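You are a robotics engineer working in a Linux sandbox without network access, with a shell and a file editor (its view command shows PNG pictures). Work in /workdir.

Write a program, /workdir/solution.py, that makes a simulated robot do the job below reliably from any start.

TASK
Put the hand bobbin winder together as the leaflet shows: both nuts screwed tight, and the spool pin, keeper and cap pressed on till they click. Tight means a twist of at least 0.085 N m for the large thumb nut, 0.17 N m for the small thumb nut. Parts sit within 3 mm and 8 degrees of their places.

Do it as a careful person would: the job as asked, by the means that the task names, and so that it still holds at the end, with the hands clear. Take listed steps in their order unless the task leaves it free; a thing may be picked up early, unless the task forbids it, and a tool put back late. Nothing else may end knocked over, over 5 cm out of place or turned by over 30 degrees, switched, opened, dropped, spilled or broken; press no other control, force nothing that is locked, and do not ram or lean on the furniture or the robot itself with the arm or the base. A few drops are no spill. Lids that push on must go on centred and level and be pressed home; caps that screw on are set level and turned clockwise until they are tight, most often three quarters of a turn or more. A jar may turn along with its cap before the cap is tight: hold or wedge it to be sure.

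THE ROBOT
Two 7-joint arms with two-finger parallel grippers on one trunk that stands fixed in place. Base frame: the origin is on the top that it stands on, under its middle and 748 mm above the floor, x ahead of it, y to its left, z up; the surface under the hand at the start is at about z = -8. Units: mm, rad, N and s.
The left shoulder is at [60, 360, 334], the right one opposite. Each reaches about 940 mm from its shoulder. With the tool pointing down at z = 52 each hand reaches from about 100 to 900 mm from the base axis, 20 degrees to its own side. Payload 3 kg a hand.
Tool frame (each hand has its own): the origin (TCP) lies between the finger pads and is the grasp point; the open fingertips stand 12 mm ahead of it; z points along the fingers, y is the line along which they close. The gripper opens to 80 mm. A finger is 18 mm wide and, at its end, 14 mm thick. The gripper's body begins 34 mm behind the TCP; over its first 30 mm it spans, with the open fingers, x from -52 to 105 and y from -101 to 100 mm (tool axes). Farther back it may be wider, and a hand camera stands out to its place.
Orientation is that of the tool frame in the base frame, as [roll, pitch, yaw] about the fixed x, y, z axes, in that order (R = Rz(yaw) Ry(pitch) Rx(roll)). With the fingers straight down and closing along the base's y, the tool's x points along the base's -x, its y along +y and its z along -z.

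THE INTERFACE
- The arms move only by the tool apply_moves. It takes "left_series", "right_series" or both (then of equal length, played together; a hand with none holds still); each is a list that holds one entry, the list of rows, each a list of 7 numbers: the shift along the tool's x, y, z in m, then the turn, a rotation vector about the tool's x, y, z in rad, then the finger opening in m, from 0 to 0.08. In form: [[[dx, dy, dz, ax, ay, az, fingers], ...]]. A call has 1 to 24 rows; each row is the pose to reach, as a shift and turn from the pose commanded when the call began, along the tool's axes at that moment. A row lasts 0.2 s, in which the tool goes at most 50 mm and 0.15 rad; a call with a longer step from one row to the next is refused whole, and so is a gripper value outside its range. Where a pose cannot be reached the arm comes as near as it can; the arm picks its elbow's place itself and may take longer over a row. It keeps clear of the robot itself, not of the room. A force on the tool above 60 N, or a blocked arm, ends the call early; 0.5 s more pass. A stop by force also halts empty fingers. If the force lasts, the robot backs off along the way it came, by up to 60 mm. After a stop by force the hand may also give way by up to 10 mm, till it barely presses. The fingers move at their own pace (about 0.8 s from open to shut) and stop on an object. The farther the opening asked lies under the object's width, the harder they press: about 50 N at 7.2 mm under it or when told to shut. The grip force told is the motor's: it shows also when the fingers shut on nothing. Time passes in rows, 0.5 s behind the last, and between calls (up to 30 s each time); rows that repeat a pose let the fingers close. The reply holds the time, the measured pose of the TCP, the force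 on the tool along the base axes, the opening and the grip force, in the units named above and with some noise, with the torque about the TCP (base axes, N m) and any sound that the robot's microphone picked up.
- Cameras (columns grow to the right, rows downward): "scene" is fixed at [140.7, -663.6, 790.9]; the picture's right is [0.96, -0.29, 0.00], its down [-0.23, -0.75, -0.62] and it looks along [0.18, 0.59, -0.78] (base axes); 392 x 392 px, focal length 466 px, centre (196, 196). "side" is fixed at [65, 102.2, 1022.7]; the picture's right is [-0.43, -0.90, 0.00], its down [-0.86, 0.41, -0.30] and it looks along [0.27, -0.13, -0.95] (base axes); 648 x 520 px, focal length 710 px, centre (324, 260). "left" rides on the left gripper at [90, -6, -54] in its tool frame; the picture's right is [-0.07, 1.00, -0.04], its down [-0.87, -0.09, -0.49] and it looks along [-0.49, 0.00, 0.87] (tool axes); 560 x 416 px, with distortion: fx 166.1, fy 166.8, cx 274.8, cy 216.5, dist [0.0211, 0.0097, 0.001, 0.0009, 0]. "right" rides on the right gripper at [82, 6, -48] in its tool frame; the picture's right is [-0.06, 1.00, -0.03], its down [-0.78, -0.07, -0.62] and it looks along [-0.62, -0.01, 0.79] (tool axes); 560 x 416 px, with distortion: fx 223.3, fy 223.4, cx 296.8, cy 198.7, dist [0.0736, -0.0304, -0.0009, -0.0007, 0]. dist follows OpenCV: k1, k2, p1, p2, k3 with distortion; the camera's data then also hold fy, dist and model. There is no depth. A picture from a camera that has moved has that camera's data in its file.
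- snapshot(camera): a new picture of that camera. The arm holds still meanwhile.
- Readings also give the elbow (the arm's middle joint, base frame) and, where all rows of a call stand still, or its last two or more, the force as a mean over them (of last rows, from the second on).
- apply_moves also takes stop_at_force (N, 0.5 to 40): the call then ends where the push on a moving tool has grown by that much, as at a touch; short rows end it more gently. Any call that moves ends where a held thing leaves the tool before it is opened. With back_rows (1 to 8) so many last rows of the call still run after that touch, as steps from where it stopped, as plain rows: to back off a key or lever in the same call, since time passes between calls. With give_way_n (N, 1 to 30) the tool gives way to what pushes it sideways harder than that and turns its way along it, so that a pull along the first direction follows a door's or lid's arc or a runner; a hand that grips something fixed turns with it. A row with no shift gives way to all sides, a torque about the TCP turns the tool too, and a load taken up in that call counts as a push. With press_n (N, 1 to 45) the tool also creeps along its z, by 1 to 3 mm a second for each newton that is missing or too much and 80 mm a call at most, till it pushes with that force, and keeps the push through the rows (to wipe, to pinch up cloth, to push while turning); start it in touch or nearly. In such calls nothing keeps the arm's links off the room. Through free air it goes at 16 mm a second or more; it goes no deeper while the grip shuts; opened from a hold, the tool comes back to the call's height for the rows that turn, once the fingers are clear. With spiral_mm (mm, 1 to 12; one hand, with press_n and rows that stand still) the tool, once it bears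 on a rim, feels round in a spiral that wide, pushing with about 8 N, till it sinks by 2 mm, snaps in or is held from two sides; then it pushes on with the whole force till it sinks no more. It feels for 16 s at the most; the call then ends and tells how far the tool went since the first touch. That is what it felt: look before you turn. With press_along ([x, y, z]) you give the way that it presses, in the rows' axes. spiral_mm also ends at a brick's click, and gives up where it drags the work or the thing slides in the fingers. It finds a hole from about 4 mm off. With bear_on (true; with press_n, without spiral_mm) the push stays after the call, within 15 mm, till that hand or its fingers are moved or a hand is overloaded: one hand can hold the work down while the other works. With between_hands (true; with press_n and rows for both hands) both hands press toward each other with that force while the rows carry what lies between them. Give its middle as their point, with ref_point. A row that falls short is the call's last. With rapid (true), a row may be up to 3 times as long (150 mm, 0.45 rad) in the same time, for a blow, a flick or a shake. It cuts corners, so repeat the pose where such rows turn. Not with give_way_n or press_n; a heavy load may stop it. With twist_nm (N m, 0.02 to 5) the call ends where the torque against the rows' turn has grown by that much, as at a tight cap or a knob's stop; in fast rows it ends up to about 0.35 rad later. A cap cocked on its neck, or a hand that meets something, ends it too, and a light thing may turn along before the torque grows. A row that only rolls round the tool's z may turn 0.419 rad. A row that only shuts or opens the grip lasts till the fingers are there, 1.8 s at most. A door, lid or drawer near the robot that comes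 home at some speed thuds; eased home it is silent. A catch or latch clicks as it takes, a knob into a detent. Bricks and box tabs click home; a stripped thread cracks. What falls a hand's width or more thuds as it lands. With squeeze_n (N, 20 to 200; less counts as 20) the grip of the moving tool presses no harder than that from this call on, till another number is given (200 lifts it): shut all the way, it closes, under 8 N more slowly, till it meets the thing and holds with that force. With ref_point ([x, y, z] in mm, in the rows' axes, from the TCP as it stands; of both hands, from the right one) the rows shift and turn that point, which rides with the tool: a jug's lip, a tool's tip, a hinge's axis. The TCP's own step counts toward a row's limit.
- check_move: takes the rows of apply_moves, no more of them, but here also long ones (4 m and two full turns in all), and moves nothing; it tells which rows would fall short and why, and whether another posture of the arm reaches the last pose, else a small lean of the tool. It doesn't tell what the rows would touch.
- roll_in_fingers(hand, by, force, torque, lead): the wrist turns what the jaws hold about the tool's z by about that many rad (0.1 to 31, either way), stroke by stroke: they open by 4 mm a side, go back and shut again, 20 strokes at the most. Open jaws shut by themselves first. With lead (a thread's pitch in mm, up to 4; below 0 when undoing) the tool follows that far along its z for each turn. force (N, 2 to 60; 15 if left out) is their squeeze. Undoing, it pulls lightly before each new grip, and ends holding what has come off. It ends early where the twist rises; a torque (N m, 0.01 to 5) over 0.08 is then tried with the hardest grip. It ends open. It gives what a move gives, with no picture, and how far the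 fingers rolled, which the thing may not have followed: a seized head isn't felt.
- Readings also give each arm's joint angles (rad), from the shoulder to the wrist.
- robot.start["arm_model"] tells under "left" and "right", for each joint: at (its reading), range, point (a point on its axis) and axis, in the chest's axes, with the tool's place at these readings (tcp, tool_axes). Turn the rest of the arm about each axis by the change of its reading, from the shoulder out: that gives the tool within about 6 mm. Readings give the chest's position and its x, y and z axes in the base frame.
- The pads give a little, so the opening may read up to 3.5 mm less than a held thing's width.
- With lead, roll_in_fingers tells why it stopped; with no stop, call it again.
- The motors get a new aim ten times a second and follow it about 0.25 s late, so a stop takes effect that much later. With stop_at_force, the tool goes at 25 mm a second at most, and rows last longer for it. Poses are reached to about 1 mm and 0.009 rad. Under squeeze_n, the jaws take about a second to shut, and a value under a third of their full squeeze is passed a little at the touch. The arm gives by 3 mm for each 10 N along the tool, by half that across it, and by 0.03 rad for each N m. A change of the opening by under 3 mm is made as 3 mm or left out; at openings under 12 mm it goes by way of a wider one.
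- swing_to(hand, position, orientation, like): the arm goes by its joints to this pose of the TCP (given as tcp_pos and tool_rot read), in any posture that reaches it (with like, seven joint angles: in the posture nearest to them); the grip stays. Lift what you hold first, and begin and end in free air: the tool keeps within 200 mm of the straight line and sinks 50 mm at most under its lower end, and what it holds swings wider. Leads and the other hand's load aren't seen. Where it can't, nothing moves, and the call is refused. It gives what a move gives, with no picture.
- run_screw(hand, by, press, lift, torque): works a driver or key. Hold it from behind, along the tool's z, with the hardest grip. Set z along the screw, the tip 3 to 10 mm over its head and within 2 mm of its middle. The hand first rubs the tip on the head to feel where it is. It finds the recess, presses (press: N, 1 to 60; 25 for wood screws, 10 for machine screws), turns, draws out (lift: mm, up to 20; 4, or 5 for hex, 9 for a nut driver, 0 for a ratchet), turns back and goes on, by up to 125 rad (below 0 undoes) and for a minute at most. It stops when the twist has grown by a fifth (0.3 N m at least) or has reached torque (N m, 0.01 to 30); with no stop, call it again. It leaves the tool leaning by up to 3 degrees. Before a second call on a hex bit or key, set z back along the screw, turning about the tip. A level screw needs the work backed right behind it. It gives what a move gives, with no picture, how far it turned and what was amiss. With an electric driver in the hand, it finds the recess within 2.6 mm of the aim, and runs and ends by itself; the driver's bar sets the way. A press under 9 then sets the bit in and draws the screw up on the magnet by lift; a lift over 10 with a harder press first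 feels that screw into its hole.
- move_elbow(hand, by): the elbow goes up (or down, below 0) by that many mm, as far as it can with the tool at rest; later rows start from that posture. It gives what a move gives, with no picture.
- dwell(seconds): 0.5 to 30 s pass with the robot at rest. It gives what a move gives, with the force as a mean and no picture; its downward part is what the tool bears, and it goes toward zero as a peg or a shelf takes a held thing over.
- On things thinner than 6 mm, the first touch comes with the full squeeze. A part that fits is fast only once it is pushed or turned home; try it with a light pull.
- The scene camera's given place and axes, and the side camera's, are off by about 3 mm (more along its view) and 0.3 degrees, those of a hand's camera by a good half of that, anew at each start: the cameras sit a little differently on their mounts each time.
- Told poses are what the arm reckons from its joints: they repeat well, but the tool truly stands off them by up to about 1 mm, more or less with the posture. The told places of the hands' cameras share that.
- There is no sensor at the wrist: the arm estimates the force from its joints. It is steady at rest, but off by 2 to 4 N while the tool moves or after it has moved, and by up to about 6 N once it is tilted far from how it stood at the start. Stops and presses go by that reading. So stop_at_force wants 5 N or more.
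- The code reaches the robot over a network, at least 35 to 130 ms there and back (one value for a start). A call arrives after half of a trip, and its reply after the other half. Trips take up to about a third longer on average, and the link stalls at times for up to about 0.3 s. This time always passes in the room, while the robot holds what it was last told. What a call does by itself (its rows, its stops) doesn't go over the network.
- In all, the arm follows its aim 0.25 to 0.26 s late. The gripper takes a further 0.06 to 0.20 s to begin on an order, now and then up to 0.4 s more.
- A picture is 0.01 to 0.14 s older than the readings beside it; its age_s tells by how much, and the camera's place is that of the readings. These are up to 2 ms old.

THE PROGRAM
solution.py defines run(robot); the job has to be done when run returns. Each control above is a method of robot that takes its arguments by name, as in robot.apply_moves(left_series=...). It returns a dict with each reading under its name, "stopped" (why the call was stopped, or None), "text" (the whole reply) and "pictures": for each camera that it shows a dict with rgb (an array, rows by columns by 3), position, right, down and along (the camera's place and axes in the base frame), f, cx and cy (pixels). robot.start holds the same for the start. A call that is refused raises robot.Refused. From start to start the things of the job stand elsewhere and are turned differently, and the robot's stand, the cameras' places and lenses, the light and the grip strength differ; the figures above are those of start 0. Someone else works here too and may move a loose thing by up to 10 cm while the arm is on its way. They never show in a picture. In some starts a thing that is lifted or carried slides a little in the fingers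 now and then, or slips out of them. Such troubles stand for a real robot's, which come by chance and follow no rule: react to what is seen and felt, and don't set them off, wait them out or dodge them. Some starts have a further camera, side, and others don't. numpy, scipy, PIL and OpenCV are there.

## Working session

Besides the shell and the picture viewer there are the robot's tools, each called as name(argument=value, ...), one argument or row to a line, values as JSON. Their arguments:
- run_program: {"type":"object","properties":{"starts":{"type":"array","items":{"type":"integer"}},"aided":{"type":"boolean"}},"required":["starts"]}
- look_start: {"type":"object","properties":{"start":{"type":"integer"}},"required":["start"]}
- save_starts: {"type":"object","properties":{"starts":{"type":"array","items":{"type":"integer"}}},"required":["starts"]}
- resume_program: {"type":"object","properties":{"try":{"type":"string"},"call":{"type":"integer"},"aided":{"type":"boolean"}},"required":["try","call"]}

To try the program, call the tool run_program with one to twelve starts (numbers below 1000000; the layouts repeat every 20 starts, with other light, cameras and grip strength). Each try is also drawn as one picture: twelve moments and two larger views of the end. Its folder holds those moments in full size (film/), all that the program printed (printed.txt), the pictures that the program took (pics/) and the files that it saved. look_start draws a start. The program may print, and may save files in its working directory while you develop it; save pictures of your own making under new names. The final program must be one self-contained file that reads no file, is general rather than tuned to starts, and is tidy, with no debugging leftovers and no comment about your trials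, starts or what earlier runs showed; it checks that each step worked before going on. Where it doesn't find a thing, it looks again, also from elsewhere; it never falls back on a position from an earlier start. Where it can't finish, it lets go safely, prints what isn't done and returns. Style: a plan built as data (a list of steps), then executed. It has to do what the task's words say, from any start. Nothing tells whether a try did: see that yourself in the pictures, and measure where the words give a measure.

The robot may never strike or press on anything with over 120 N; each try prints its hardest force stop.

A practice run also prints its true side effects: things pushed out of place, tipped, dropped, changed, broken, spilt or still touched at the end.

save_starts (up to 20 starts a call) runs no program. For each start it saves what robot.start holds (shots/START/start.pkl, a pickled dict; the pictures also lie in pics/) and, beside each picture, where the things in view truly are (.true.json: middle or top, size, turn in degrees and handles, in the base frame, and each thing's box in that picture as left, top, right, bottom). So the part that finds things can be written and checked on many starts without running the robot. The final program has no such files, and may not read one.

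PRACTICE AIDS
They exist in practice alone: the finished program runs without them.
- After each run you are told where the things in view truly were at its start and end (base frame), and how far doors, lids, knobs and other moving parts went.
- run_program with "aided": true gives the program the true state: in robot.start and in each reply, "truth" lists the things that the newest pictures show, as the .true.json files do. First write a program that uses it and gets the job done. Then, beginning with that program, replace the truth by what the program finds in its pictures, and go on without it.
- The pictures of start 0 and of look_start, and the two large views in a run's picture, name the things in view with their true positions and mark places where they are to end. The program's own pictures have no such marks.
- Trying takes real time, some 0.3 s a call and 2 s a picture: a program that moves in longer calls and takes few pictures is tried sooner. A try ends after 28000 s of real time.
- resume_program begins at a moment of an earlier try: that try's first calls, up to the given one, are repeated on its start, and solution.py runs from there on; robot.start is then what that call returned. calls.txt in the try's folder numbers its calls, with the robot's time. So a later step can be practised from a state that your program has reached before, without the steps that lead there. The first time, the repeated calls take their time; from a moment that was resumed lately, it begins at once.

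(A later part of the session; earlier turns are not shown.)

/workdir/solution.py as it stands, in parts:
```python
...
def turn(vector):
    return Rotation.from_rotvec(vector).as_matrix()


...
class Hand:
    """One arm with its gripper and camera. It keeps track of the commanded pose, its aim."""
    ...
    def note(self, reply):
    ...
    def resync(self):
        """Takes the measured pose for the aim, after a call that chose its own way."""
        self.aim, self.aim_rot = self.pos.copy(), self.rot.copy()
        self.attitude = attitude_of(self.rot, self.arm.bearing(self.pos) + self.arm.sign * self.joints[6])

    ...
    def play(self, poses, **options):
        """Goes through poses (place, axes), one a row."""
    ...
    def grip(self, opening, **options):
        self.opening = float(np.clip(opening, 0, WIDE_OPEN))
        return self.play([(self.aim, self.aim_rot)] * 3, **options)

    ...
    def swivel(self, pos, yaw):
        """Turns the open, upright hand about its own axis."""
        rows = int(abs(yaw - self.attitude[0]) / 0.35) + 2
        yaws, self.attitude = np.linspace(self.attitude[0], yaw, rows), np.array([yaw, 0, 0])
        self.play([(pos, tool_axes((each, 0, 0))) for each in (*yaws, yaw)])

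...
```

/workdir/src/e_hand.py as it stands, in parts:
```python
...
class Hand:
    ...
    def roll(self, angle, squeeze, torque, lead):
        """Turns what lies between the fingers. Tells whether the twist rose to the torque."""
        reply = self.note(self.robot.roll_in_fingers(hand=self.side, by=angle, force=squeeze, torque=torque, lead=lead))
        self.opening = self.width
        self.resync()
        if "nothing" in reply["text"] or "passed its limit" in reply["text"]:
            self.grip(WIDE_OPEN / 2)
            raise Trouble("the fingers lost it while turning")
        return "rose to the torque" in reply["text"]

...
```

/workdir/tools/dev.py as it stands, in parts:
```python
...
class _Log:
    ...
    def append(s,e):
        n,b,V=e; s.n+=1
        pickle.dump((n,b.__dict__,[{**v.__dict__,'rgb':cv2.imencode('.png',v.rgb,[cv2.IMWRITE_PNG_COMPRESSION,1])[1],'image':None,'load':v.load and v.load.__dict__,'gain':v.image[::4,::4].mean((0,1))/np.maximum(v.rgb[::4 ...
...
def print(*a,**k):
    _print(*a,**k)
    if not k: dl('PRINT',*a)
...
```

resume_program(
  try="034_start137",
  call=442,
  aided=true,
)

```text
start 137: the program ran to its end; ended at 1121 s after 61 calls; force stops 0; side effects: the hand isn't clear of handwinder disc1; picture: runs/038_start137/film.png
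truly, at the start (base frame, mm): crank wheel middle [391.0, -175.0, 18.0], turned 102.0 degrees; drive spindle middle [497.0, 75.0, 32.0], turned 160.0 degrees; long-arm bobbin middle [475.0, 340.0, 5.0], turned -87.0 degrees; tension disc middle [373.0, 293.0, 14.0], turned -80.0 degrees; tension disc middle [379.0, 360.0, 14.0], turned -84.0 degrees; tension spring middle [464.0, 437.0, 8.0], turned -65.0 degrees; large spool middle [452.0, 119.0, 30.0], turned -67.0 degrees; large thumb nut middle [400.0, -338.0, 7.0], turned 144.0 degrees; bobbin keeper middle [238.0, -236.0, 7.0], turned -75.0 degrees; small thumb nut middle [237.0, -293.0, 7.0], turned -49.0 degrees; spool pin middle [344.0, 449.0, 8.0], turned 127.0 degrees; spool cap middle [310.0, -205.0, 8.0], turned 91.0 degrees; bobbin winder leaflet middle [622.0, 3.0, 123.0], turned -95.0 degrees; project board middle [352.0, 46.0, 4.0], turned -95.0 degrees; winder base middle [319.0, 48.0, 37.0], turned -95.0 degrees
truly, at the end (base frame, mm): crank wheel middle [186.0, 222.0, 47.0], turned 76.0 degrees; drive spindle middle [246.0, 195.0, 52.0], turned -24.0 degrees; long-arm bobbin middle [244.0, 196.0, 69.0], turned 117.0 degrees; tension disc middle [295.0, 152.0, 44.0], turned 129.0 degrees; tension disc middle [296.0, 153.0, 39.0], turned 171.0 degrees; tension spring middle [295.0, 152.0, 54.0], turned 109.0 degrees; large spool middle [452.0, 119.0, 30.0], turned -67.0 degrees; large thumb nut middle [185.0, 222.0, 65.0], turned 21.0 degrees; bobbin keeper middle [244.0, 196.0, 82.0], turned -172.0 degrees; small thumb nut middle [294.0, 152.0, 68.0], turned 156.0 degrees; spool cap middle [310.0, -205.0, 8.0], turned 91.0 degrees; winder base middle [221.0, 188.0, 35.0], turned 131.0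 degrees; project board middle [353.0, 46.0, 4.0], turned -95.0 degrees; bobbin winder leaflet middle [622.0, 3.0, 123.0], turned -95.0 degrees; laundry tub middle [474.0, -873.0, 25.0], turned -91.0 degrees
.0, 72.0]}), ('winde', {'name': 'winder base', 'centre': [263.0, 56.0, 37.0], 'size': [230.0, 126.0, 74.0], 'yaw': -140.0, 'tilt': 0, 'foot_top_z': [0.0, 74.0]})]
0.4 40 ['0.401'] False [] 6 [('small', {'name': 'small thumb nut', 'centre': [300.0, 130.0, 65.0], 'size': [24.0, 24.0, 13.0], 'yaw': -124.0, 'tilt': 2, 'foot_top_z': [58.0, 72.0]}), ('winde', {'name': 'winder base', 'centre': [239.0, 74.0, 35.0], 'size': [230.0, 126.0, 74.0], 'yaw': -161.0, 'tilt': 2, 'foot_top_z': [-5.0, 76.0]})]
0.8 40 ['0.803'] False [] 6 [('small', {'name': 'small thumb nut', 'centre': [302.0, 130.0, 66.0], 'size': [24.0, 24.0, 13.0], 'yaw': -169.0, 'tilt': 2, 'foot_top_z': [58.0, 73.0]}), ('winde', {'name': 'winder base', 'centre': [220.0, 134.0, 35.0], 'size': [230.0, 126.0, 74.0], 'yaw': 154.0, 'tilt': 2, 'foot_top_z': [-7.0, 77.0]})]
0.8 40 ['0.506'] True [] 13 [('small', {'name': 'small thumb nut', 'centre': [294.0, 128.0, 68.0], 'size': [24.0, 24.0, 13.0], 'yaw': 157.0, 'tilt': 4, 'foot_top_z': [61.0, 76.0]}), ('winde', {'name': 'winder base', 'centre': [224.0, 170.0, 35.0], 'size': [230.0, 126.0, 74.0], 'yaw': 127.0, 'tilt': 4, 'foot_top_z': [-10.0, 81.0]})]
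0.8 40 ['0.017'] True [] 13 [('small', {'name': 'small thumb nut', 'centre': [295.0, 135.0, 69.0], 'size': [24.0, 24.0, 13.0], 'yaw': 151.0, 'tilt': 4, 'foot_top_z': [61.0, 76.0]}), ('winde', {'name': 'winder base', 'centre': [226.0, 177.0, 36.0], 'size': [230.0, 126.0, 74.0], 'yaw': 126.0, 'tilt': 4, 'foot_top_z': [-10.0, 81.0]})]
0.4 25 ['0.401'] False [] 14 [('small', {'name': 'small thumb nut', 'centre': [305.0, 142.0, 68.0], 'size': [24.0, 24.0, 13.0], 'yaw': 153.0, 'tilt': 3, 'foot_top_z': [60.0, 75.0]}), ('winde', {'name': 'winder base', 'centre': [234.0, 182.0, 36.0], 'size': [230.0, 126.0, 74.0], 'yaw': 128.0, 'tilt': 3, 'foot_top_z': [-8.0, 80.0]})]
0.4 25 ['0.157'] False [] 16 [('small', {'name': 'small thumb nut', 'centre': [299.0, 149.0, 68.0], 'size': [24.0, 24.0, 13.0], 'yaw': 155.0, 'tilt': 4, 'foot_top_z': [60.0, 76.0]}), ('winde', {'name': 'winder base', 'centre': [226.0, 186.0, 35.0], 'size': [230.0, 126.0, 74.0], 'yaw': 130.0, 'tilt': 4, 'foot_top_z': [-10.0, 80.0]})]
0.4 25 ['0.0'] False [] 4 [('small', {'name': 'small thumb nut', 'centre': [294.0, 152.0, 68.0], 'size': [24.0, 24.0, 13.0], 'yaw': 156.0, 'tilt': 4, 'foot_top_z': [60.0, 76.0]}), ('winde', {'name': 'winder base', 'centre': [221.0, 188.0, 35.0], 'size': [230.0, 126.0, 74.0], 'yaw': 131.0, 'tilt': 4, 'foot_top_z': [-11.0, 81.0]})]
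```

```bash
cd /workdir && python3 - <<'E'
import re
for l in open('runs/038_start137/printed.txt'):
    print(l.split('[(')[0], re.findall(r"'yaw': ([-\d.]+)",l), re.findall(r"'centre': (\[[^\]]+\])",l))
E
cat runs/038_start137/calls.txt | sed -n '1,12p' | cut -c1-300; ls runs/038_start137
```

```text
 ['-56.0', '-99.0'] ['[301.0, 129.0, 65.0]', '[322.0, 49.0, 37.0]']
3.0 15 ['0.017'] True [] 12  ['-61.0', '-99.0'] ['[301.0, 129.0, 65.0]', '[321.0, 49.0, 37.0]']
3.0 15 ['0.017'] True [] 12  ['-61.0', '-99.0'] ['[301.0, 129.0, 65.0]', '[320.0, 48.0, 37.0]']
3.0 15 ['0.017'] True [] 12  ['-62.0', '-100.0'] ['[301.0, 129.0, 65.0]', '[320.0, 48.0, 37.0]']
0.4 15 ['0.017'] True [] 12  ['-59.0', '-100.0'] ['[301.0, 129.0, 65.0]', '[320.0, 48.0, 37.0]']
0.4 15 ['0.017'] True [] 13  ['-57.0', '-100.0'] ['[301.0, 129.0, 65.0]', '[320.0, 48.0, 37.0]']
0.4 15 ['0.0'] True [] 12  ['-57.0', '-100.0'] ['[301.0, 129.0, 65.0]', '[320.0, 48.0, 37.0]']
0.4 40 ['0.401'] False [] 7  ['-79.0', '-118.0'] ['[302.0, 131.0, 65.0]', '[294.0, 48.0, 37.0]']
0.4 40 ['0.401'] False [] 6  ['-101.0', '-140.0'] ['[300.0, 130.0, 65.0]', '[263.0, 56.0, 37.0]']
0.4 40 ['0.401'] False [] 6  ['-124.0', '-161.0'] ['[300.0, 130.0, 65.0]', '[239.0, 74.0, 35.0]']
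0.8 40 ['0.803'] False [] 6  ['-169.0', '154.0'] ['[302.0, 130.0, 66.0]', '[220.0, 134.0, 35.0]']
0.8 40 ['0.506'] True [] 13  ['157.0', '127.0'] ['[294.0, 128.0, 68.0]', '[224.0, 170.0, 35.0]']
0.8 40 ['0.017'] True [] 13  ['151.0', '126.0'] ['[295.0, 135.0, 69.0]', '[226.0, 177.0, 36.0]']
0.4 25 ['0.401'] False [] 14  ['153.0', '128.0'] ['[305.0, 142.0, 68.0]', '[234.0, 182.0, 36.0]']
0.4 25 ['0.157'] False [] 16  ['155.0', '130.0'] ['[299.0, 149.0, 68.0]', '[226.0, 186.0, 35.0]']
0.4 25 ['0.0'] False [] 4  ['156.0', '131.0'] ['[294.0, 152.0, 68.0]', '[221.0, 188.0, 35.0]']
1 1.0 s apply_moves
2 4.6 s apply_moves
3 6.0 s swing_to
4 7.0 s apply_moves
5 10.0 s apply_moves
6 11.4 s swing_to
7 16.2 s apply_moves
8 16.3 s snapshot
9 17.9 s apply_moves
10 18.0 s snapshot
11 20.8 s apply_moves
12 20.9 s snapshot
calls.txt
film
film.png
pics
printed.txt
solution.py
```

```bash
cd /workdir && cat src/[a-g]_*.py > solution.py && cat >> solution.py <<'E'

def run(robot):
    np.set_printoptions(precision=2,suppress=True)
    h=Hand(robot,'left'); pos=h.pos.copy(); yaw=h.attitude[0]
    def head():
        r=robot.snapshot(camera='left')
        return [t['yaw'] for t in r['truth'] if 'base' in t['name'] or 'small th' in t['name']]
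    def M(n=3):
        return np.array([h.play([(h.aim,h.aim_rot)]*2)['left_moment'][2] for _ in range(n)])
    print(head())
    for sq,dy in ((20,0),(20,-1),(25,0),(25,-1),(30,-1),(40,-1)):
        h.swivel(pos,yaw+dy); h.grip(33)
        m0=M(2); r=h.grip(0,squeeze_n=sq); m1=M()
        out=[]
        for k in range(3):
            rr=h.play([(h.aim, h.aim_rot @ turn([0, 0, 0.04 * row / 4])) for row in range(1, 5)]); out.append(M().round(2))
        h.grip(33); m2=M(2); h.resync()
        print(sq,r['left_finger_force'],m0,m1,*out,m2,head())
E
```

```text
(no output)
```

resume_program(
  try="034_start137",
  call=442,
  aided=true,
)

```text
start 137: the program ran to its end; ended at 1077 s after 145 calls; force stops 0; side effects: the hand isn't clear of handwinder disc1; picture: runs/039_start137/film.png
truly, at the start (base frame, mm): crank wheel middle [391.0, -175.0, 18.0], turned 102.0 degrees; drive spindle middle [497.0, 75.0, 32.0], turned 160.0 degrees; long-arm bobbin middle [475.0, 340.0, 5.0], turned -87.0 degrees; tension disc middle [373.0, 293.0, 14.0], turned -80.0 degrees; tension disc middle [379.0, 360.0, 14.0], turned -84.0 degrees; tension spring middle [464.0, 437.0, 8.0], turned -65.0 degrees; large spool middle [452.0, 119.0, 30.0], turned -67.0 degrees; large thumb nut middle [400.0, -338.0, 7.0], turned 144.0 degrees; bobbin keeper middle [238.0, -236.0, 7.0], turned -75.0 degrees; small thumb nut middle [237.0, -293.0, 7.0], turned -49.0 degrees; spool pin middle [344.0, 449.0, 8.0], turned 127.0 degrees; spool cap middle [310.0, -205.0, 8.0], turned 91.0 degrees; bobbin winder leaflet middle [622.0, 3.0, 123.0], turned -95.0 degrees; project board middle [352.0, 46.0, 4.0], turned -95.0 degrees; winder base middle [319.0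, 48.0, 37.0], turned -95.0 degrees
truly, at the end (base frame, mm): crank wheel middle [289.0, 0.0, 51.0], turned -166.0 degrees; drive spindle middle [285.0, 66.0, 53.0], turned 94.0 degrees; long-arm bobbin middle [285.0, 66.0, 69.0], turned -126.0 degrees; tension disc middle [301.0, 128.0, 41.0], turned -114.0 degrees; tension disc middle [300.0, 129.0, 36.0], turned -72.0 degrees; tension spring middle [301.0, 129.0, 51.0], turned -134.0 degrees; large spool middle [452.0, 119.0, 30.0], turned -67.0 degrees; large thumb nut middle [288.0, 0.0, 70.0], turned 138.0 degrees; bobbin keeper middle [285.0, 66.0, 82.0], turned -54.0 degrees; small thumb nut middle [301.0, 129.0, 65.0], turned -81.0 degrees; spool cap middle [310.0, -205.0, 8.0], turned 91.0 degrees; winder base middle [303.0, 46.0, 37.0], turned -112.0 degrees; project board middle [352.0, 46.0, 4.0], turned -95.0 degrees; bobbin winder leaflet middle [622.0, 3.0, 123.0], turned -95.0 degrees; laundry tub middle [474.0, -873.0, 25.0], turned -91.0 degrees
[-56.0, -99.0]
20 17.7 [-0.09 -0.09] [-0.14 -0.1  -0.07] [ 0.02  0.11 -0.03] [0.13 0.03 0.1 ] [0.22 0.09 0.01] [-0.09 -0.08] [-62.0, -99.0]
20 17.0 [-0.13 -0.14] [-0.04 -0.18 -0.02] [0.1  0.02 0.01] [0.08 0.14 0.07] [ 0.29 -0.01 -0.03] [-0.04 -0.02] [-64.0, -99.0]
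25 23.5 [-0.06 -0.06] [ 0.12 -0.31  0.06] [-0.15  0.07 -0.09] [-0.06  0.15  0.02] [0.1  0.05 0.  ] [-0.05 -0.05] [-65.0, -100.0]
25 24.5 [0.12 0.12] [0.16 0.21 0.14] [0.17 0.08 0.2 ] [0.34 0.11 0.28] [0.1  0.17 0.25] [0.01 0.03] [-71.0, -104.0]
30 26.9 [-0.08 -0.09] [-0.03 -0.07 -0.03] [0.13 0.09 0.01] [0.05 0.03 0.01] [ 0.07  0.06 -0.03] [-0.02 -0.04] [-75.0, -107.0]
40 36.0 [-0.07 -0.07] [-0.05 -0.07 -0.04] [ 0.03 -0.02 -0.01] [-0.05  0.   -0.17] [0.06 0.1  0.02] [-0.07 -0.06] [-81.0, -112.0]
```

```bash
cd /workdir && for s in 120 121 123 127 132 135 136; do echo == $s; sed -n '/STEP small/,/STEP spool pin/p' runs/034_start$s/dev.txt | grep -v "strokes: 2$" | grep -E "roll|twist|stance|locate" | sed 's/  */ /g; s/stopped: the twist at the wrist//; s/roll_in_fingers/roll/' | cut -c1-170; done
```

```text
== 120
 852 #444 stance left [ 305.13 -222.48 17.3 ] [-2.56 -0. 0. ] cost 1.7
 868 #455 fit 53 locate_base base d [ 0.02 -0.57 1.6 ] w [0. 0. 0.01] q 0.80 s 0.9303
1105 #505 roll left [308.8, 42.9, 72.6] F [-1.2, 1.5, 1.3] M 0.27 w 35.2 fingers rolled: 0.035 | strokes: 2 |  rose to the torque asked for
1118 #508 apply_moves left {'twist_nm': 0.401} [308.1, 42.5, 74.0] F [-0.5, -0.3, 0.3] M 0.27 w 22.0 
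1126 #512 apply_moves left {'twist_nm': 0.401} [308.8, 42.3, 73.2] F [0.1, -0.1, 1.6] M 0.03 w 22.1 stopped in row 9 (left hand): the torque grew by the amount asked; the
1134 #520 fit 55 locate_base base d [0.22 1.07 0.14] w [ 0. 0. -0.53] q 0.90 s 0.9294
== 121
 867 #448 stance left [416.71 402.77 21.98] [-0.66 -0.15 0. ] cost 3.1
 888 #461 fit 52 locate_base base d [ 0.38 -1.54 -0.72] w [ 0. 0. -0.14] q 0.83 s 0.9300
1075 #499 roll left [250.8, 127.5, 75.1] F [0.0, 0.7, 1.1] M -0.05 w 36.5 fingers rolled: 3.002 | strokes: 4
1098 #501 roll left [251.2, 127.6, 75.5] F [0.4, -0.2, 1.7] M 0.11 w 35.7 fingers rolled: 3.002 | strokes: 3
1120 #503 roll left [251.1, 128.0, 76.3] F [2.2, 2.0, 0.9] M 0.02 w 35.7 fingers rolled: 3.002 | strokes: 3
1146 #505 roll left [252.4, 127.3, 76.4] F [1.4, 1.9, -0.8] M -0.04 w 35.5 fingers rolled: 3.002 | strokes: 4
1162 #507 roll left [252.3, 127.2, 75.8] F [0.6, 0.8, 0.3] M -0.07 w 35.1 fingers rolled: 0.035 | strokes: 2 |  rose to the torque asked for
1172 #510 apply_moves left {'twist_nm': 0.401} [250.9, 127.6, 76.0] F [-2.3, 3.9, 3.2] M -0.09 w 21.9 
1180 #514 apply_moves left {'twist_nm': 0.401} [251.5, 127.7, 75.6] F [-4.6, 2.0, 6.5] M 0.12 w 22.2 stopped in row 9 (left hand): the torque grew by the amount asked; th
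1187 #521 fit 54 locate_base base d [-0.37 1.26 0.14] w [ 0. 0. -0.68] q 0.94 s 0.9302
== 123
 803 #412 stance left [ 285.77 -170.95 24.79] [-4.55 -0. 0. ] cost 2.0
 834 #430 fit 51 locate_base base d [-0.29 -1.09 -1.13] w [ 0. 0. -0.18] q 0.87 s 0.9660
1001 #464 roll left [264.2, 78.8, 83.0] F [2.7, 1.5, -0.9] M 0.0 w 36.5 fingers rolled: 1.484 | strokes: 3 |  rose to the torque asked for
1012 #467 apply_moves left {'twist_nm': 0.401} [264.0, 79.2, 83.0] F [2.7, 1.4, 0.3] M 0.09 w 23.2 stopped in row 22 (left hand): the torque grew by the amount asked; the
1019 #471 apply_moves left {'twist_nm': 0.401} [263.8, 79.1, 83.1] F [-13.7, 13.9, 40.6] M 0.16 w 23.0 stopped in row 4 (left hand): the torque grew by the amount asked; 
1027 #479 fit 53 locate_base base d [-0.62 2.89 0.04] w [ 0. 0. -0.65] q 0.91 s 0.9649
== 127
 827 #433 stance left [512.26 256.44 18.51] [-1.01 -0. 0. ] cost 1.3
 851 #449 fit 52 locate_base base d [-0.7 -0.71 0.04] w [ 0. 0. -0.52] q 0.91 s 0.9741
1018 #488 roll left [303.6, 12.3, 77.6] F [0.6, -1.1, 0.0] M 0.0 w 36.5 fingers rolled: 1.484 | strokes: 3 |  rose to the torque asked for
1029 #491 apply_moves left {'twist_nm': 0.401} [302.7, 11.2, 77.4] F [0.6, 0.7, 2.2] M -0.06 w 23.3 stopped in row 21 (left hand): the torque grew by the amount asked; th
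1034 #495 apply_moves left {'twist_nm': 0.401} [302.4, 11.2, 78.1] F [1.6, 0.2, -0.9] M 0.0 w 23.1 stopped in row 3 (left hand): the torque grew by the amount asked; the 
1043 #503 fit 54 locate_base base d [-0.57 1.22 0.09] w [0. 0. 0.53] q 0.96 s 0.9717
== 132
 776 #431 stance right [ 408.57 -249.82 22.63] [ 1.09 -0. 0. ] cost 1.3
 800 #446 fit 51 locate_base base d [ 0.04 0.16 -0. ] w [0. 0. 0.05] q 0.86 s 0.9544
 958 #476 roll right [253.2, 121.7, 79.4] F [-0.2, 0.9, 1.4] M 0.1 w 36.1 fingers rolled: 1.466 | strokes: 4 |  rose to the torque asked for
 962 #479 apply_moves right {'twist_nm': 0.401} [253.3, 121.8, 80.2] F [-2.6, 1.0, 3.4] M 0.1 w 22.9 stopped in row 3 (right hand): the torque grew by the amount asked; t
 967 #483 apply_moves right {'twist_nm': 0.401} [253.3, 121.9, 80.1] F [-2.6, 2.1, 2.8] M -0.06 w 22.9 stopped in row 3 (right hand): the torque grew by the amount asked;
 975 #491 fit 53 locate_base base d [ 0.23 -0.3 -0.1 ] w [0. 0. 0.08] q 0.92 s 0.9547
== 135
 794 #428 stance left [525.77 177.82 15.39] [-0.76 0.15 0. ] cost 6.9
 814 #441 fit 51 locate_base base d [-0.02 -0.23 -0.15] w [ 0. 0. -0.16] q 0.93 s 0.9393
 965 #473 roll left [268.0, 34.0, 74.1] F [-0.2, 0.1, -0.4] M -0.13 w 35.7 fingers rolled: 1.414 | strokes: 3 |  rose to the torque asked for
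 976 #476 apply_moves left {'twist_nm': 0.401} [268.0, 33.8, 74.0] F [-0.7, -1.3, -0.4] M 0.15 w 22.2 
 984 #480 apply_moves left {'twist_nm': 0.401} [268.2, 33.6, 74.5] F [-1.1, -0.9, -0.4] M -0.13 w 22.2 stopped in row 10 (left hand): the torque grew by the amount asked;
 992 #488 fit 53 locate_base base d [0.08 0.75 0.27] w [0. 0. 0.05] q 0.98 s 0.9370
== 136
 820 #419 stance left [ 311.43 -337.31 16.91] [-2.01 -0. 0. ] cost 2.2
 838 #431 fit 47 locate_base base d [-0.75 0.15 0.62] w [ 0. 0. -0.06] q 0.95 s 0.9679
1029 #468 roll left [290.6, 94.0, 75.9] F [-1.9, 0.7, 1.5] M -0.05 w 37.4 fingers rolled: 2.409 | strokes: 3 |  rose to the torque asked for
1040 #471 apply_moves left {'twist_nm': 0.401} [290.3, 94.0, 76.3] F [-1.8, 0.0, 1.1] M 0.32 w 23.0 
1050 #475 apply_moves left {'twist_nm': 0.401} [290.5, 92.9, 76.1] F [-6.5, 0.0, 0.3] M 0.46 w 23.0 
1067 #478 roll left [292.0, 93.6, 76.7] F [-1.4, 0.2, 1.5] M 0.03 w 36.5 fingers rolled: 0.035 | strokes: 2 |  rose to the torque asked for
1079 #481 apply_moves left {'twist_nm': 0.401} [290.7, 93.5, 76.1] F [0.0, 0.8, 0.8] M -0.22 w 23.0 stopped in row 24 (left hand): the torque grew by the amount asked; th
1085 #485 apply_moves left {'twist_nm': 0.401} [290.7, 93.5, 76.0] F [-1.9, -0.4, 2.8] M 0.02 w 23.0 stopped in row 7 (left hand): the torque grew by the amount asked; th
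1093 #493 fit 49 locate_base base d [ 0.03 0.02 -0.36] w [ 0. 0. -0.1] q 0.96 s 0.9698
```

```bash
cd /workdir && cat > tools/x_curve.py <<'E'

def run(robot):
    np.set_printoptions(precision=2,suppress=True)
    H=[Hand(robot,s) for s in ('left','right')]; h=min(H,key=lambda h:h.pos[2]); S=h.side
    pos=h.pos.copy(); yaw=h.attitude[0]
    def head():
        r=robot.snapshot(camera='scene')
        T={t['name']:t['yaw'] for t in r['truth']}
        if 'small thumb nut' not in T:
            r=robot.snapshot(camera=S); T={t['name']:t['yaw'] for t in r['truth']}
        return T['small thumb nut']-T['winder base'],T['winder base']
    def M(n=3):
        return np.array([h.play([(h.aim,h.aim_rot)]*1)[S+'_moment'][2] for _ in range(n)])
    print(head())
    for sq,ang,n in ((20,0.25,4),(20,0.1,4),(25,0.05,6),(35,0.05,4),(45,0.05,4),(200,0.05,4)):
        h.swivel(pos,yaw-1); h.grip(33)
        m0=M(2); r=h.grip(0,squeeze_n=sq); m1=M()
        print('sq',sq,r[S+'_finger_force'],m0,m1)
        for k in range(n):
            rr=h.play([(h.aim, h.aim_rot @ turn([0, 0, ang * row / 6])) for row in range(1, 7)]); m=M(6); print('  ',m.mean().round(2),m.std().round(2),head())
        h.grip(33); m2=M(2); h.resync()
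        print('  open',m2,head())
E
cat src/[a-g]_*.py tools/x_curve.py > solution.py
```

```text
(no output)
```

resume_program(
  try="034_start135",
  call=472,
  aided=true,
)

```text
start 135: the program ran to its end; ended at 1185 s after 281 calls; force stops 0; side effects: the hand isn't clear of handwinder tension nut; picture: runs/040_start135/film.png
truly, at the start (base frame, mm): crank wheel middle [392.0, -269.0, 19.0], turned -161.0 degrees; drive spindle middle [445.0, -103.0, 32.0], turned 2.0 degrees; long-arm bobbin middle [249.0, -319.0, 6.0], turned -135.0 degrees; tension disc middle [349.0, 196.0, 15.0], turned -105.0 degrees; tension disc middle [355.0, 262.0, 15.0], turned 94.0 degrees; tension spring middle [297.0, -388.0, 9.0], turned 91.0 degrees; large spool middle [458.0, 26.0, 30.0], turned 22.0 degrees; large thumb nut middle [236.0, -387.0, 8.0], turned -128.0 degrees; bobbin keeper middle [343.0, 308.0, 8.0], turned -173.0 degrees; small thumb nut middle [526.0, 177.0, -1.0], turned 175.0 degrees; spool pin middle [425.0, 241.0, 13.0], turned 34.0 degrees; spool cap middle [427.0, -409.0, 9.0], turned -16.0 degrees; bobbin winder leaflet middle [599.0, -73.0, 125.0], turned -95.0 degrees
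truly, at the end (base frame, mm): crank wheel middle [291.0, -91.0, 52.0], turned -54.0 degrees; drive spindle middle [270.0, -30.0, 53.0], turned 83.0 degrees; long-arm bobbin middle [270.0, -30.0, 69.0], turned -76.0 degrees; tension disc middle [268.0, 34.0, 37.0], turned -76.0 degrees; tension disc middle [268.0, 34.0, 41.0], turned 158.0 degrees; tension spring middle [268.0, 34.0, 51.0], turned 83.0 degrees; large spool middle [458.0, 26.0, 30.0], turned 22.0 degrees; bobbin keeper middle [270.0, -30.0, 82.0], turned 178.0 degrees; small thumb nut middle [267.0, 34.0, 65.0], turned 87.0 degrees; spool pin middle [427.0, 238.0, 14.0], turned -16.0 degrees; spool cap middle [427.0, -409.0, 9.0], turned -16.0 degrees; winder base middle [292.0, -44.0, 38.0], turned -95.0 degrees; project board middle [325.0, -47.0, 6.0], turned -95.0 degrees; bobbin winder leaflet middle [599.0, -73.0, 125.0], turned -95.0 degrees
(-66.0, -96.0)
sq 20 17.8 [-0.23 -0.25] [-0.21 -0.25 -0.19]
   -0.31 0.01 (-81.0, -95.0)
   0.05 0.01 (264.0, -95.0)
   -0.1 0.02 (250.0, -95.0)
   -0.11 0.01 (236.0, -95.0)
  open [-0.11 -0.13] (236.0, -95.0)
sq 20 18.6 [-0.21 -0.19] [-0.2  -0.2  -0.21]
   -0.16 0.01 (230.0, -95.0)
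   -0.2 0.01 (223.0, -95.0)
   -0.22 0.03 (217.0, -95.0)
   -0.22 0.01 (211.0, -95.0)
  open [-0.17 -0.16] (211.0, -95.0)
sq 25 22.3 [-0.16 -0.17] [-0.18 -0.15 -0.17]
   -0.19 0.02 (210.0, -95.0)
   -0.14 0.03 (208.0, -95.0)
   -0.18 0.03 (206.0, -95.0)
   -0.08 0.04 (204.0, -95.0)
   0.0 0.02 (202.0, -95.0)
   0.01 0.04 (200.0, -95.0)
  open [-0.07 -0.07] (200.0, -95.0)
sq 35 28.4 [-0.27 -0.27] [-0.22 -0.25 -0.28]
   -0.23 0.05 (200.0, -95.0)
   -0.17 0.03 (200.0, -95.0)
   -0.21 0.02 (200.0, -95.0)
   -0.19 0.04 (200.0, -95.0)
  open [-0.18 -0.16] (200.0, -95.0)
sq 45 48.6 [-0.07 -0.08] [-0.12  0.03  0.02]
   0.01 0.02 (198.0, -95.0)
   -0.02 0.03 (195.0, -95.0)
   -0.06 0.02 (192.0, -95.0)
   -0.02 0.1 (192.0, -95.0)
  open [-0.06 -0.06] (192.0, -95.0)
sq 200 49.3 [-0.09 -0.07] [-0.01 -0.06  0.04]
   -0.08 0.03 (190.0, -95.0)
   -0.1 0.04 (187.0, -95.0)
   0.09 0.05 (184.0, -95.0)
   -0.0 0.08 (182.0, -95.0)
  open [-0.15 -0.14] (182.0, -95.0)
```

```bash
cd /workdir && sed 's/np.float64//g' runs/040_start135/printed.txt | head -50
```

```text
(-66.0, -96.0)
sq 20 17.8 [-0.23 -0.25] [-0.21 -0.25 -0.19]
   -0.31 0.01 (-81.0, -95.0)
   0.05 0.01 (264.0, -95.0)
   -0.1 0.02 (250.0, -95.0)
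   -0.11 0.01 (236.0, -95.0)
  open [-0.11 -0.13] (236.0, -95.0)
sq 20 18.6 [-0.21 -0.19] [-0.2  -0.2  -0.21]
   -0.16 0.01 (230.0, -95.0)
   -0.2 0.01 (223.0, -95.0)
   -0.22 0.03 (217.0, -95.0)
   -0.22 0.01 (211.0, -95.0)
  open [-0.17 -0.16] (211.0, -95.0)
sq 25 22.3 [-0.16 -0.17] [-0.18 -0.15 -0.17]
   -0.19 0.02 (210.0, -95.0)
   -0.14 0.03 (208.0, -95.0)
   -0.18 0.03 (206.0, -95.0)
   -0.08 0.04 (204.0, -95.0)
   0.0 0.02 (202.0, -95.0)
   0.01 0.04 (200.0, -95.0)
  open [-0.07 -0.07] (200.0, -95.0)
sq 35 28.4 [-0.27 -0.27] [-0.22 -0.25 -0.28]
   -0.23 0.05 (200.0, -95.0)
   -0.17 0.03 (200.0, -95.0)
   -0.21 0.02 (200.0, -95.0)
   -0.19 0.04 (200.0, -95.0)
  open [-0.18 -0.16] (200.0, -95.0)
sq 45 48.6 [-0.07 -0.08] [-0.12  0.03  0.02]
   0.01 0.02 (198.0, -95.0)
   -0.02 0.03 (195.0, -95.0)
   -0.06 0.02 (192.0, -95.0)
   -0.02 0.1 (192.0, -95.0)
  open [-0.06 -0.06] (192.0, -95.0)
sq 200 49.3 [-0.09 -0.07] [-0.01 -0.06  0.04]
   -0.08 0.03 (190.0, -95.0)
   -0.1 0.04 (187.0, -95.0)
   0.09 0.05 (184.0, -95.0)
   -0.0 0.08 (182.0, -95.0)
  open [-0.15 -0.14] (182.0, -95.0)
```

```bash
cd /workdir && ls runs/034_start135; cat > tools/x_curve.py <<'E'

def run(robot):
    np.set_printoptions(precision=2,suppress=True)
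    H=[Hand(robot,s) for s in ('left','right')]; h=min(H,key=lambda h:h.pos[2]); S=h.side
    pos=h.pos.copy(); yaw=h.attitude[0]
    def head():
        r=robot.snapshot(camera=S); T={t['name']:t['yaw'] for t in r['truth']}
        return (T['small thumb nut']-T['winder base'])%360,T['winder base']
    def M(n=3):
        return np.array([h.play([(h.aim,h.aim_rot)]*1)[S+'_moment'][2] for _ in range(n)])
    def roll(by,force,tq):
        t=h.time; r=h.note(robot.roll_in_fingers(hand=S,by=by,force=force,torque=tq,lead=1.0)); h.opening=h.width; h.resync()
        print('roll',by,force,tq,re.findall(r'rolled: ([\d.]+)',r['text']),re.findall(r'strokes: (\d+)',r['text']),re.findall(r'stopped.*',r['text']),round(h.time-t),head())
    def tw(sq,ang):
        h.swivel(pos,yaw-1.5); r=h.grip(0,squeeze_n=sq); a=head()
        h.play([(h.aim, h.aim_rot @ turn([0, 0, ang * row / 12])) for row in range(1, 13)]); m=M(6); b=head()
        h.grip(33); m2=M(2); h.resync()
        print('twist',sq,r[S+'_finger_force'],ang,a,b,'M %.2f +- %.2f'%(m.mean()-m2.mean(),m.std()),head())
    print(head())
    roll(3,15,0.23)
    for _ in range(8): tw(200,0.15)
    h.swivel(pos,yaw); roll(0.5,15,0.23)
    h.swivel(pos,yaw); roll(0.5,15,0.35)
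E
cat src/[a-g]_*.py tools/x_curve.py > solution.py
```

```text
calls.txt
dev.txt
film
film.png
log.pkl
pics
printed.txt
solution.py
```

resume_program(
  try="034_start135",
  call=472,
  aided=true,
)

```text
start 135: the program ran to its end; ended at 1089 s after 129 calls; force stops 0; side effects: the hand isn't clear of handwinder tension nut; picture: runs/041_start135/film.png
truly, at the start (base frame, mm): crank wheel middle [392.0, -269.0, 19.0], turned -161.0 degrees; drive spindle middle [445.0, -103.0, 32.0], turned 2.0 degrees; long-arm bobbin middle [249.0, -319.0, 6.0], turned -135.0 degrees; tension disc middle [349.0, 196.0, 15.0], turned -105.0 degrees; tension disc middle [355.0, 262.0, 15.0], turned 94.0 degrees; tension spring middle [297.0, -388.0, 9.0], turned 91.0 degrees; large spool middle [458.0, 26.0, 30.0], turned 22.0 degrees; large thumb nut middle [236.0, -387.0, 8.0], turned -128.0 degrees; bobbin keeper middle [343.0, 308.0, 8.0], turned -173.0 degrees; small thumb nut middle [526.0, 177.0, -1.0], turned 175.0 degrees; spool pin middle [425.0, 241.0, 13.0], turned 34.0 degrees; spool cap middle [427.0, -409.0, 9.0], turned -16.0 degrees; bobbin winder leaflet middle [599.0, -73.0, 125.0], turned -95.0 degrees
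truly, at the end (base frame, mm): crank wheel middle [291.0, -91.0, 52.0], turned -54.0 degrees; drive spindle middle [270.0, -30.0, 53.0], turned 83.0 degrees; long-arm bobbin middle [270.0, -30.0, 69.0], turned -76.0 degrees; tension disc middle [268.0, 34.0, 37.0], turned -76.0 degrees; tension disc middle [268.0, 34.0, 41.0], turned 159.0 degrees; tension spring middle [268.0, 35.0, 51.0], turned 83.0 degrees; large spool middle [458.0, 26.0, 30.0], turned 22.0 degrees; bobbin keeper middle [270.0, -30.0, 82.0], turned 178.0 degrees; small thumb nut middle [267.0, 35.0, 65.0], turned 86.0 degrees; spool pin middle [427.0, 238.0, 14.0], turned -16.0 degrees; spool cap middle [427.0, -408.0, 9.0], turned -16.0 degrees; winder base middle [292.0, -43.0, 38.0], turned -95.0 degrees; project board middle [325.0, -47.0, 6.0], turned -95.0 degrees; bobbin winder leaflet middle [599.0, -73.0, 125.0], turned -95.0 degrees
(294.0, -96.0)
roll 3 15 0.23 ['3.002'] ['2'] [] 10 (197.0, -96.0)
twist 200 48.7 0.15 (196.0, -95.0) (194.0, -95.0) M -0.01 +- 0.03 (194.0, -95.0)
twist 200 49.4 0.15 (194.0, -95.0) (192.0, -95.0) M -0.11 +- 0.10 (192.0, -95.0)
twist 200 48.9 0.15 (192.0, -95.0) (190.0, -95.0) M 0.01 +- 0.05 (190.0, -95.0)
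twist 200 48.9 0.15 (190.0, -95.0) (188.0, -95.0) M 0.06 +- 0.09 (188.0, -95.0)
twist 200 48.8 0.15 (188.0, -95.0) (183.0, -95.0) M 0.05 +- 0.06 (183.0, -95.0)
twist 200 49.0 0.15 (183.0, -95.0) (183.0, -95.0) M -0.04 +- 0.09 (183.0, -95.0)
twist 200 49.2 0.15 (183.0, -95.0) (182.0, -95.0) M -0.07 +- 0.11 (182.0, -95.0)
twist 200 49.2 0.15 (182.0, -95.0) (181.0, -95.0) M 0.11 +- 0.09 (181.0, -95.0)
roll 0.5 15 0.23 ['0.506'] ['1'] [] 7 (181.0, -95.0)
roll 0.5 15 0.35 ['0.506'] ['1'] [] 6 (181.0, -95.0)
```

```bash
cd /workdir && cat > tools/x_head.py <<'E'

def run(robot):
    np.set_printoptions(precision=2,suppress=True,linewidth=200)
    H=[Hand(robot,s) for s in ('left','right')]; h=min(H,key=lambda h:h.pos[2]); S=h.side; o=H[h is H[0]]
    pos=h.pos.copy(); yaw=h.attitude[0]; NUT='small thumb nut'
    def truth():
        return {t['name']:t for t in robot.snapshot(camera=S)['truth']}
    def head():
        T=truth()
        return (T[NUT]['yaw']-T['winder base']['yaw'])%360,T['winder base']['yaw']
    def M(n=3):
        return np.array([h.play([(h.aim,h.aim_rot)]*1)[S+'_moment'][2] for _ in range(n)])
    def roll(by,force,tq):
        t=h.time; r=h.note(robot.roll_in_fingers(hand=S,by=by,force=force,torque=tq,lead=1.0)); h.opening=h.width; h.resync()
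        print('roll',by,force,tq,re.findall(r'rolled: ([\d.]+)',r['text']),re.findall(r'strokes: (\d+)',r['text']),re.findall(r'stopped.*',r['text']),round(h.time-t),head())
    def tw(sq,ang,rows=12,y0=-1.5,**k):
        h.swivel(pos,yaw+y0); r=h.grip(0,squeeze_n=sq)
        q=h.play([(h.aim, h.aim_rot @ turn([0, 0, ang * row / rows])) for row in range(1, rows+1)],**k); m=M(2)
        h.grip(33); m2=M(2); h.resync()
        print('twist',sq,r[S+'_finger_force'],ang,rows,'M',np.r_[q[S+'_moment'][2],m]-m2.mean(),head(),(q['stopped'] or '')[:90],re.findall('heard.*',q['text']))
    print(head())
E
cat > tools/x_a.py <<'E'
    roll(3,15,0.23)
    h.swivel(pos,yaw-1.0); h.grip(0,squeeze_n=200)
    for k in range(24):
        r=h.play([(h.aim, h.aim_rot @ turn([0, 0, 0.05 * row / 2])) for row in range(1, 3)]); print(k,r[S+'_moment'][2],r[S+'_grip_width'],r[S+'_finger_force'],head())
    h.grip(33); print(M(2)); h.resync()
    tw(200,1.0,24,-1); tw(200,1.0,24,-1); tw(200,1.0,6,-1); tw(200,1.0,3,-1)
E
cat src/[a-g]_*.py tools/x_head.py tools/x_a.py > solution.py
```

```text
(no output)
```

resume_program(
  try="034_start135",
  call=472,
  aided=true,
)

```text
start 135: the program ran to its end; ended at 1041 s after 92 calls; force stops 0; side effects: the hand isn't clear of handwinder tension nut; picture: runs/042_start135/film.png
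truly, at the start (base frame, mm): crank wheel middle [392.0, -269.0, 19.0], turned -161.0 degrees; drive spindle middle [445.0, -103.0, 32.0], turned 2.0 degrees; long-arm bobbin middle [249.0, -319.0, 6.0], turned -135.0 degrees; tension disc middle [349.0, 196.0, 15.0], turned -105.0 degrees; tension disc middle [355.0, 262.0, 15.0], turned 94.0 degrees; tension spring middle [297.0, -388.0, 9.0], turned 91.0 degrees; large spool middle [458.0, 26.0, 30.0], turned 22.0 degrees; large thumb nut middle [236.0, -387.0, 8.0], turned -128.0 degrees; bobbin keeper middle [343.0, 308.0, 8.0], turned -173.0 degrees; small thumb nut middle [526.0, 177.0, -1.0], turned 175.0 degrees; spool pin middle [425.0, 241.0, 13.0], turned 34.0 degrees; spool cap middle [427.0, -409.0, 9.0], turned -16.0 degrees; bobbin winder leaflet middle [599.0, -73.0, 125.0], turned -95.0 degrees
truly, at the end (base frame, mm): crank wheel middle [291.0, -91.0, 52.0], turned -54.0 degrees; drive spindle middle [270.0, -30.0, 53.0], turned 83.0 degrees; long-arm bobbin middle [270.0, -30.0, 69.0], turned -76.0 degrees; tension disc middle [268.0, 34.0, 37.0], turned -76.0 degrees; tension disc middle [268.0, 34.0, 41.0], turned 159.0 degrees; tension spring middle [268.0, 34.0, 51.0], turned 83.0 degrees; large spool middle [458.0, 26.0, 30.0], turned 22.0 degrees; large thumb nut middle [292.0, -91.0, 70.0], turned -110.0 degrees; bobbin keeper middle [270.0, -30.0, 82.0], turned 178.0 degrees; small thumb nut middle [267.0, 34.0, 65.0], turned 80.0 degrees; spool pin middle [427.0, 238.0, 14.0], turned -16.0 degrees; spool cap middle [427.0, -409.0, 9.0], turned -16.0 degrees; winder base middle [292.0, -44.0, 38.0], turned -95.0 degrees; project board middle [325.0, -47.0, 6.0], turned -95.0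 degrees; bobbin winder leaflet middle [599.0, -73.0, 125.0], turned -95.0 degrees
(294.0, -96.0)
roll 3 15 0.23 ['3.002'] ['2'] [] 10 (197.0, -96.0)
0 0.08 22.5 49.5 (194.0, -95.0)
1 0.16 22.5 49.2 (191.0, -95.0)
2 0.31 22.5 48.8 (188.0, -95.0)
3 0.31 22.5 48.9 (186.0, -95.0)
4 0.22 22.5 48.6 (185.0, -95.0)
5 0.15 22.5 49.8 (185.0, -95.0)
6 0.1 22.5 49.3 (185.0, -95.0)
7 -0.02 22.5 49.0 (184.0, -95.0)
8 0.04 22.5 49.2 (184.0, -95.0)
9 -0.06 22.2 48.7 (184.0, -95.0)
10 0.08 22.2 48.5 (184.0, -95.0)
11 0.11 22.2 49.2 (184.0, -95.0)
12 0.13 22.2 49.2 (183.0, -95.0)
13 0.04 22.2 49.0 (183.0, -95.0)
14 -0.01 22.2 48.9 (182.0, -95.0)
15 0.04 22.2 48.8 (182.0, -95.0)
16 -0.12 22.2 48.8 (182.0, -95.0)
17 0.03 22.2 48.7 (182.0, -95.0)
18 0.1 22.5 48.8 (182.0, -95.0)
19 0.16 22.5 49.2 (182.0, -95.0)
20 0.26 22.5 48.7 (181.0, -95.0)
21 0.18 22.5 49.4 (180.0, -95.0)
22 0.06 22.5 48.8 (180.0, -95.0)
23 -0.06 22.5 48.7 (180.0, -95.0)
[-0.22 -0.22]
twist 200 49.6 1.0 24 M [0.28 0.19 0.11] (179.0, -95.0)  []
twist 200 49.2 1.0 24 M [0.28 0.15 0.15] (177.0, -95.0)  []
twist 200 49.2 1.0 6 M [0.23 0.11 0.15] (177.0, -95.0)  []
twist 200 49.7 1.0 3 M [0.18 0.02 0.05] (175.0, -95.0)  []
```

```bash
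cd /workdir && cat > tools/x_a.py <<'E'
    def scan(w,n=10,step=0.05,**k):
        h.swivel(pos,yaw-1.0); h.grip(w,**k); out=[]
        for k in range(n):
            r=h.play([(h.aim, h.aim_rot @ turn([0, 0, step]))]); out.append(r[S+'_moment'][2])
        a=head(); h.grip(33); m=M(1); print(w,np.array(out),'mean %.2f'%np.mean(out),'open',m,a); h.resync()
    for _ in range(4): scan(33)
    scan(0,squeeze_n=200); scan(0); scan(0,10,0.035)
    for _ in range(3): scan(0,10,0.025)
    for _ in range(3): scan(0)
    for _ in range(2): scan(33)
E
cat src/[a-g]_*.py tools/x_head.py tools/x_a.py > solution.py
```

```text
(no output)
```

resume_program(
  try="034_start135",
  call=472,
  aided=true,
)

```text
start 135: the program ran to its end; ended at 1141 s after 226 calls; force stops 0; side effects: the hand isn't clear of handwinder tension nut; picture: runs/043_start135/film.png
truly, at the start (base frame, mm): crank wheel middle [392.0, -269.0, 19.0], turned -161.0 degrees; drive spindle middle [445.0, -103.0, 32.0], turned 2.0 degrees; long-arm bobbin middle [249.0, -319.0, 6.0], turned -135.0 degrees; tension disc middle [349.0, 196.0, 15.0], turned -105.0 degrees; tension disc middle [355.0, 262.0, 15.0], turned 94.0 degrees; tension spring middle [297.0, -388.0, 9.0], turned 91.0 degrees; large spool middle [458.0, 26.0, 30.0], turned 22.0 degrees; large thumb nut middle [236.0, -387.0, 8.0], turned -128.0 degrees; bobbin keeper middle [343.0, 308.0, 8.0], turned -173.0 degrees; small thumb nut middle [526.0, 177.0, -1.0], turned 175.0 degrees; spool pin middle [425.0, 241.0, 13.0], turned 34.0 degrees; spool cap middle [427.0, -409.0, 9.0], turned -16.0 degrees; bobbin winder leaflet middle [599.0, -73.0, 125.0], turned -95.0 degrees
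truly, at the end (base frame, mm): crank wheel middle [291.0, -91.0, 52.0], turned -54.0 degrees; drive spindle middle [270.0, -30.0, 53.0], turned 83.0 degrees; long-arm bobbin middle [270.0, -30.0, 69.0], turned -76.0 degrees; tension disc middle [268.0, 34.0, 37.0], turned -76.0 degrees; tension disc middle [268.0, 34.0, 41.0], turned 158.0 degrees; tension spring middle [268.0, 34.0, 51.0], turned 83.0 degrees; large spool middle [458.0, 26.0, 30.0], turned 22.0 degrees; large thumb nut middle [292.0, -91.0, 70.0], turned -109.0 degrees; bobbin keeper middle [270.0, -30.0, 82.0], turned 178.0 degrees; small thumb nut middle [267.0, 34.0, 65.0], turned 82.0 degrees; spool pin middle [427.0, 238.0, 14.0], turned -16.0 degrees; spool cap middle [427.0, -409.0, 9.0], turned -16.0 degrees; winder base middle [292.0, -44.0, 38.0], turned -95.0 degrees; project board middle [325.0, -47.0, 6.0], turned -95.0 degrees; bobbin winder leaflet middle [599.0, -73.0, 125.0], turned -95.0 degrees
(294.0, -96.0)
33 [-0.27 -0.19 -0.12 -0.09 -0.24 -0.25 -0.22 -0.11 -0.2  -0.26] mean -0.20 open [-0.26] (294.0, -96.0)
33 [-0.12  0.   -0.18 -0.21 -0.17 -0.07 -0.01 -0.11 -0.1  -0.09] mean -0.11 open [-0.1] (294.0, -96.0)
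33 [-0.24 -0.08 -0.12 -0.07 -0.24 -0.2  -0.19 -0.2  -0.22 -0.05] mean -0.16 open [-0.09] (294.0, -96.0)
33 [-0.23 -0.24 -0.1  -0.12  0.01 -0.02 -0.12 -0.19 -0.15 -0.18] mean -0.13 open [-0.18] (294.0, -96.0)
0 [-0.17 -0.21 -0.13 -0.21 -0.15 -0.13 -0.09 -0.05 -0.15 -0.16] mean -0.14 open [-0.15] (264.0, -95.0)
0 [-0.08 -0.02 -0.11 -0.31 -0.19 -0.18 -0.18 -0.33 -0.36 -0.33] mean -0.21 open [-0.3] (234.0, -95.0)
0 [-0.19 -0.17 -0.16 -0.26 -0.2  -0.16 -0.29 -0.18 -0.13 -0.04] mean -0.18 open [-0.06] (214.0, -95.0)
0 [-0.13 -0.29 -0.25 -0.14 -0.14 -0.2  -0.16 -0.15 -0.16 -0.07] mean -0.17 open [-0.22] (200.0, -95.0)
0 [ 0.03  0.11  0.05  0.04  0.02 -0.04  0.03  0.08  0.01  0.04] mean 0.04 open [-0.18] (191.0, -95.0)
0 [0.25 0.21 0.27 0.24 0.14 0.29 0.33 0.24 0.24 0.21] mean 0.24 open [-0.07] (181.0, -95.0)
0 [-0.06 -0.13  0.02  0.08  0.05  0.18  0.18 -0.03 -0.16 -0.29] mean -0.02 open [-0.23] (179.0, -95.0)
0 [-0.12 -0.12 -0.15  0.05  0.    0.14  0.05  0.15  0.03 -0.03] mean 0.00 open [-0.17] (178.0, -95.0)
0 [ 0.16  0.13 -0.05 -0.06  0.18  0.07  0.1   0.02 -0.04 -0.06] mean 0.04 open [-0.18] (177.0, -95.0)
33 [ 0.07  0.03 -0.07 -0.16 -0.12 -0.06 -0.08 -0.24 -0.23 -0.15] mean -0.10 open [-0.15] (177.0, -95.0)
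33 [-0.24 -0.06 -0.11 -0.19 -0.04 -0.1  -0.16 -0.31 -0.19 -0.2 ] mean -0.16 open [-0.2] (177.0, -95.0)
```

```bash
cd /workdir
cat > tools/x_a.py <<'E'
    def step(sq,ang,rows):
        r=h.grip(0,squeeze_n=sq)
        q=h.play([(h.aim, h.aim_rot @ turn([0, 0, ang * row / rows])) for row in range(1, rows+1)]); m=np.r_[q[S+'_moment'][2],M(3)]
        m2=np.r_[h.grip(30)[S+'_moment'][2],M(1)]
        print(sq,r[S+'_finger_force'],q[S+'_grip_width'],'T %.2f'%(m.mean()-m2.mean()),m-m2.mean(),m2,head(),(q['stopped'] or '')[:90])
    if head()[0]>280: roll(3,15,0.23)
    h.swivel(pos,yaw-1.5*(head()[0]>100))
    for k in range(18):
        step(45,0.1,5)
        if abs(head()[1]+97)>14: break
E
cat src/[a-g]_*.py tools/x_head.py tools/x_a.py > solution.py
```

```text
(no output)
```

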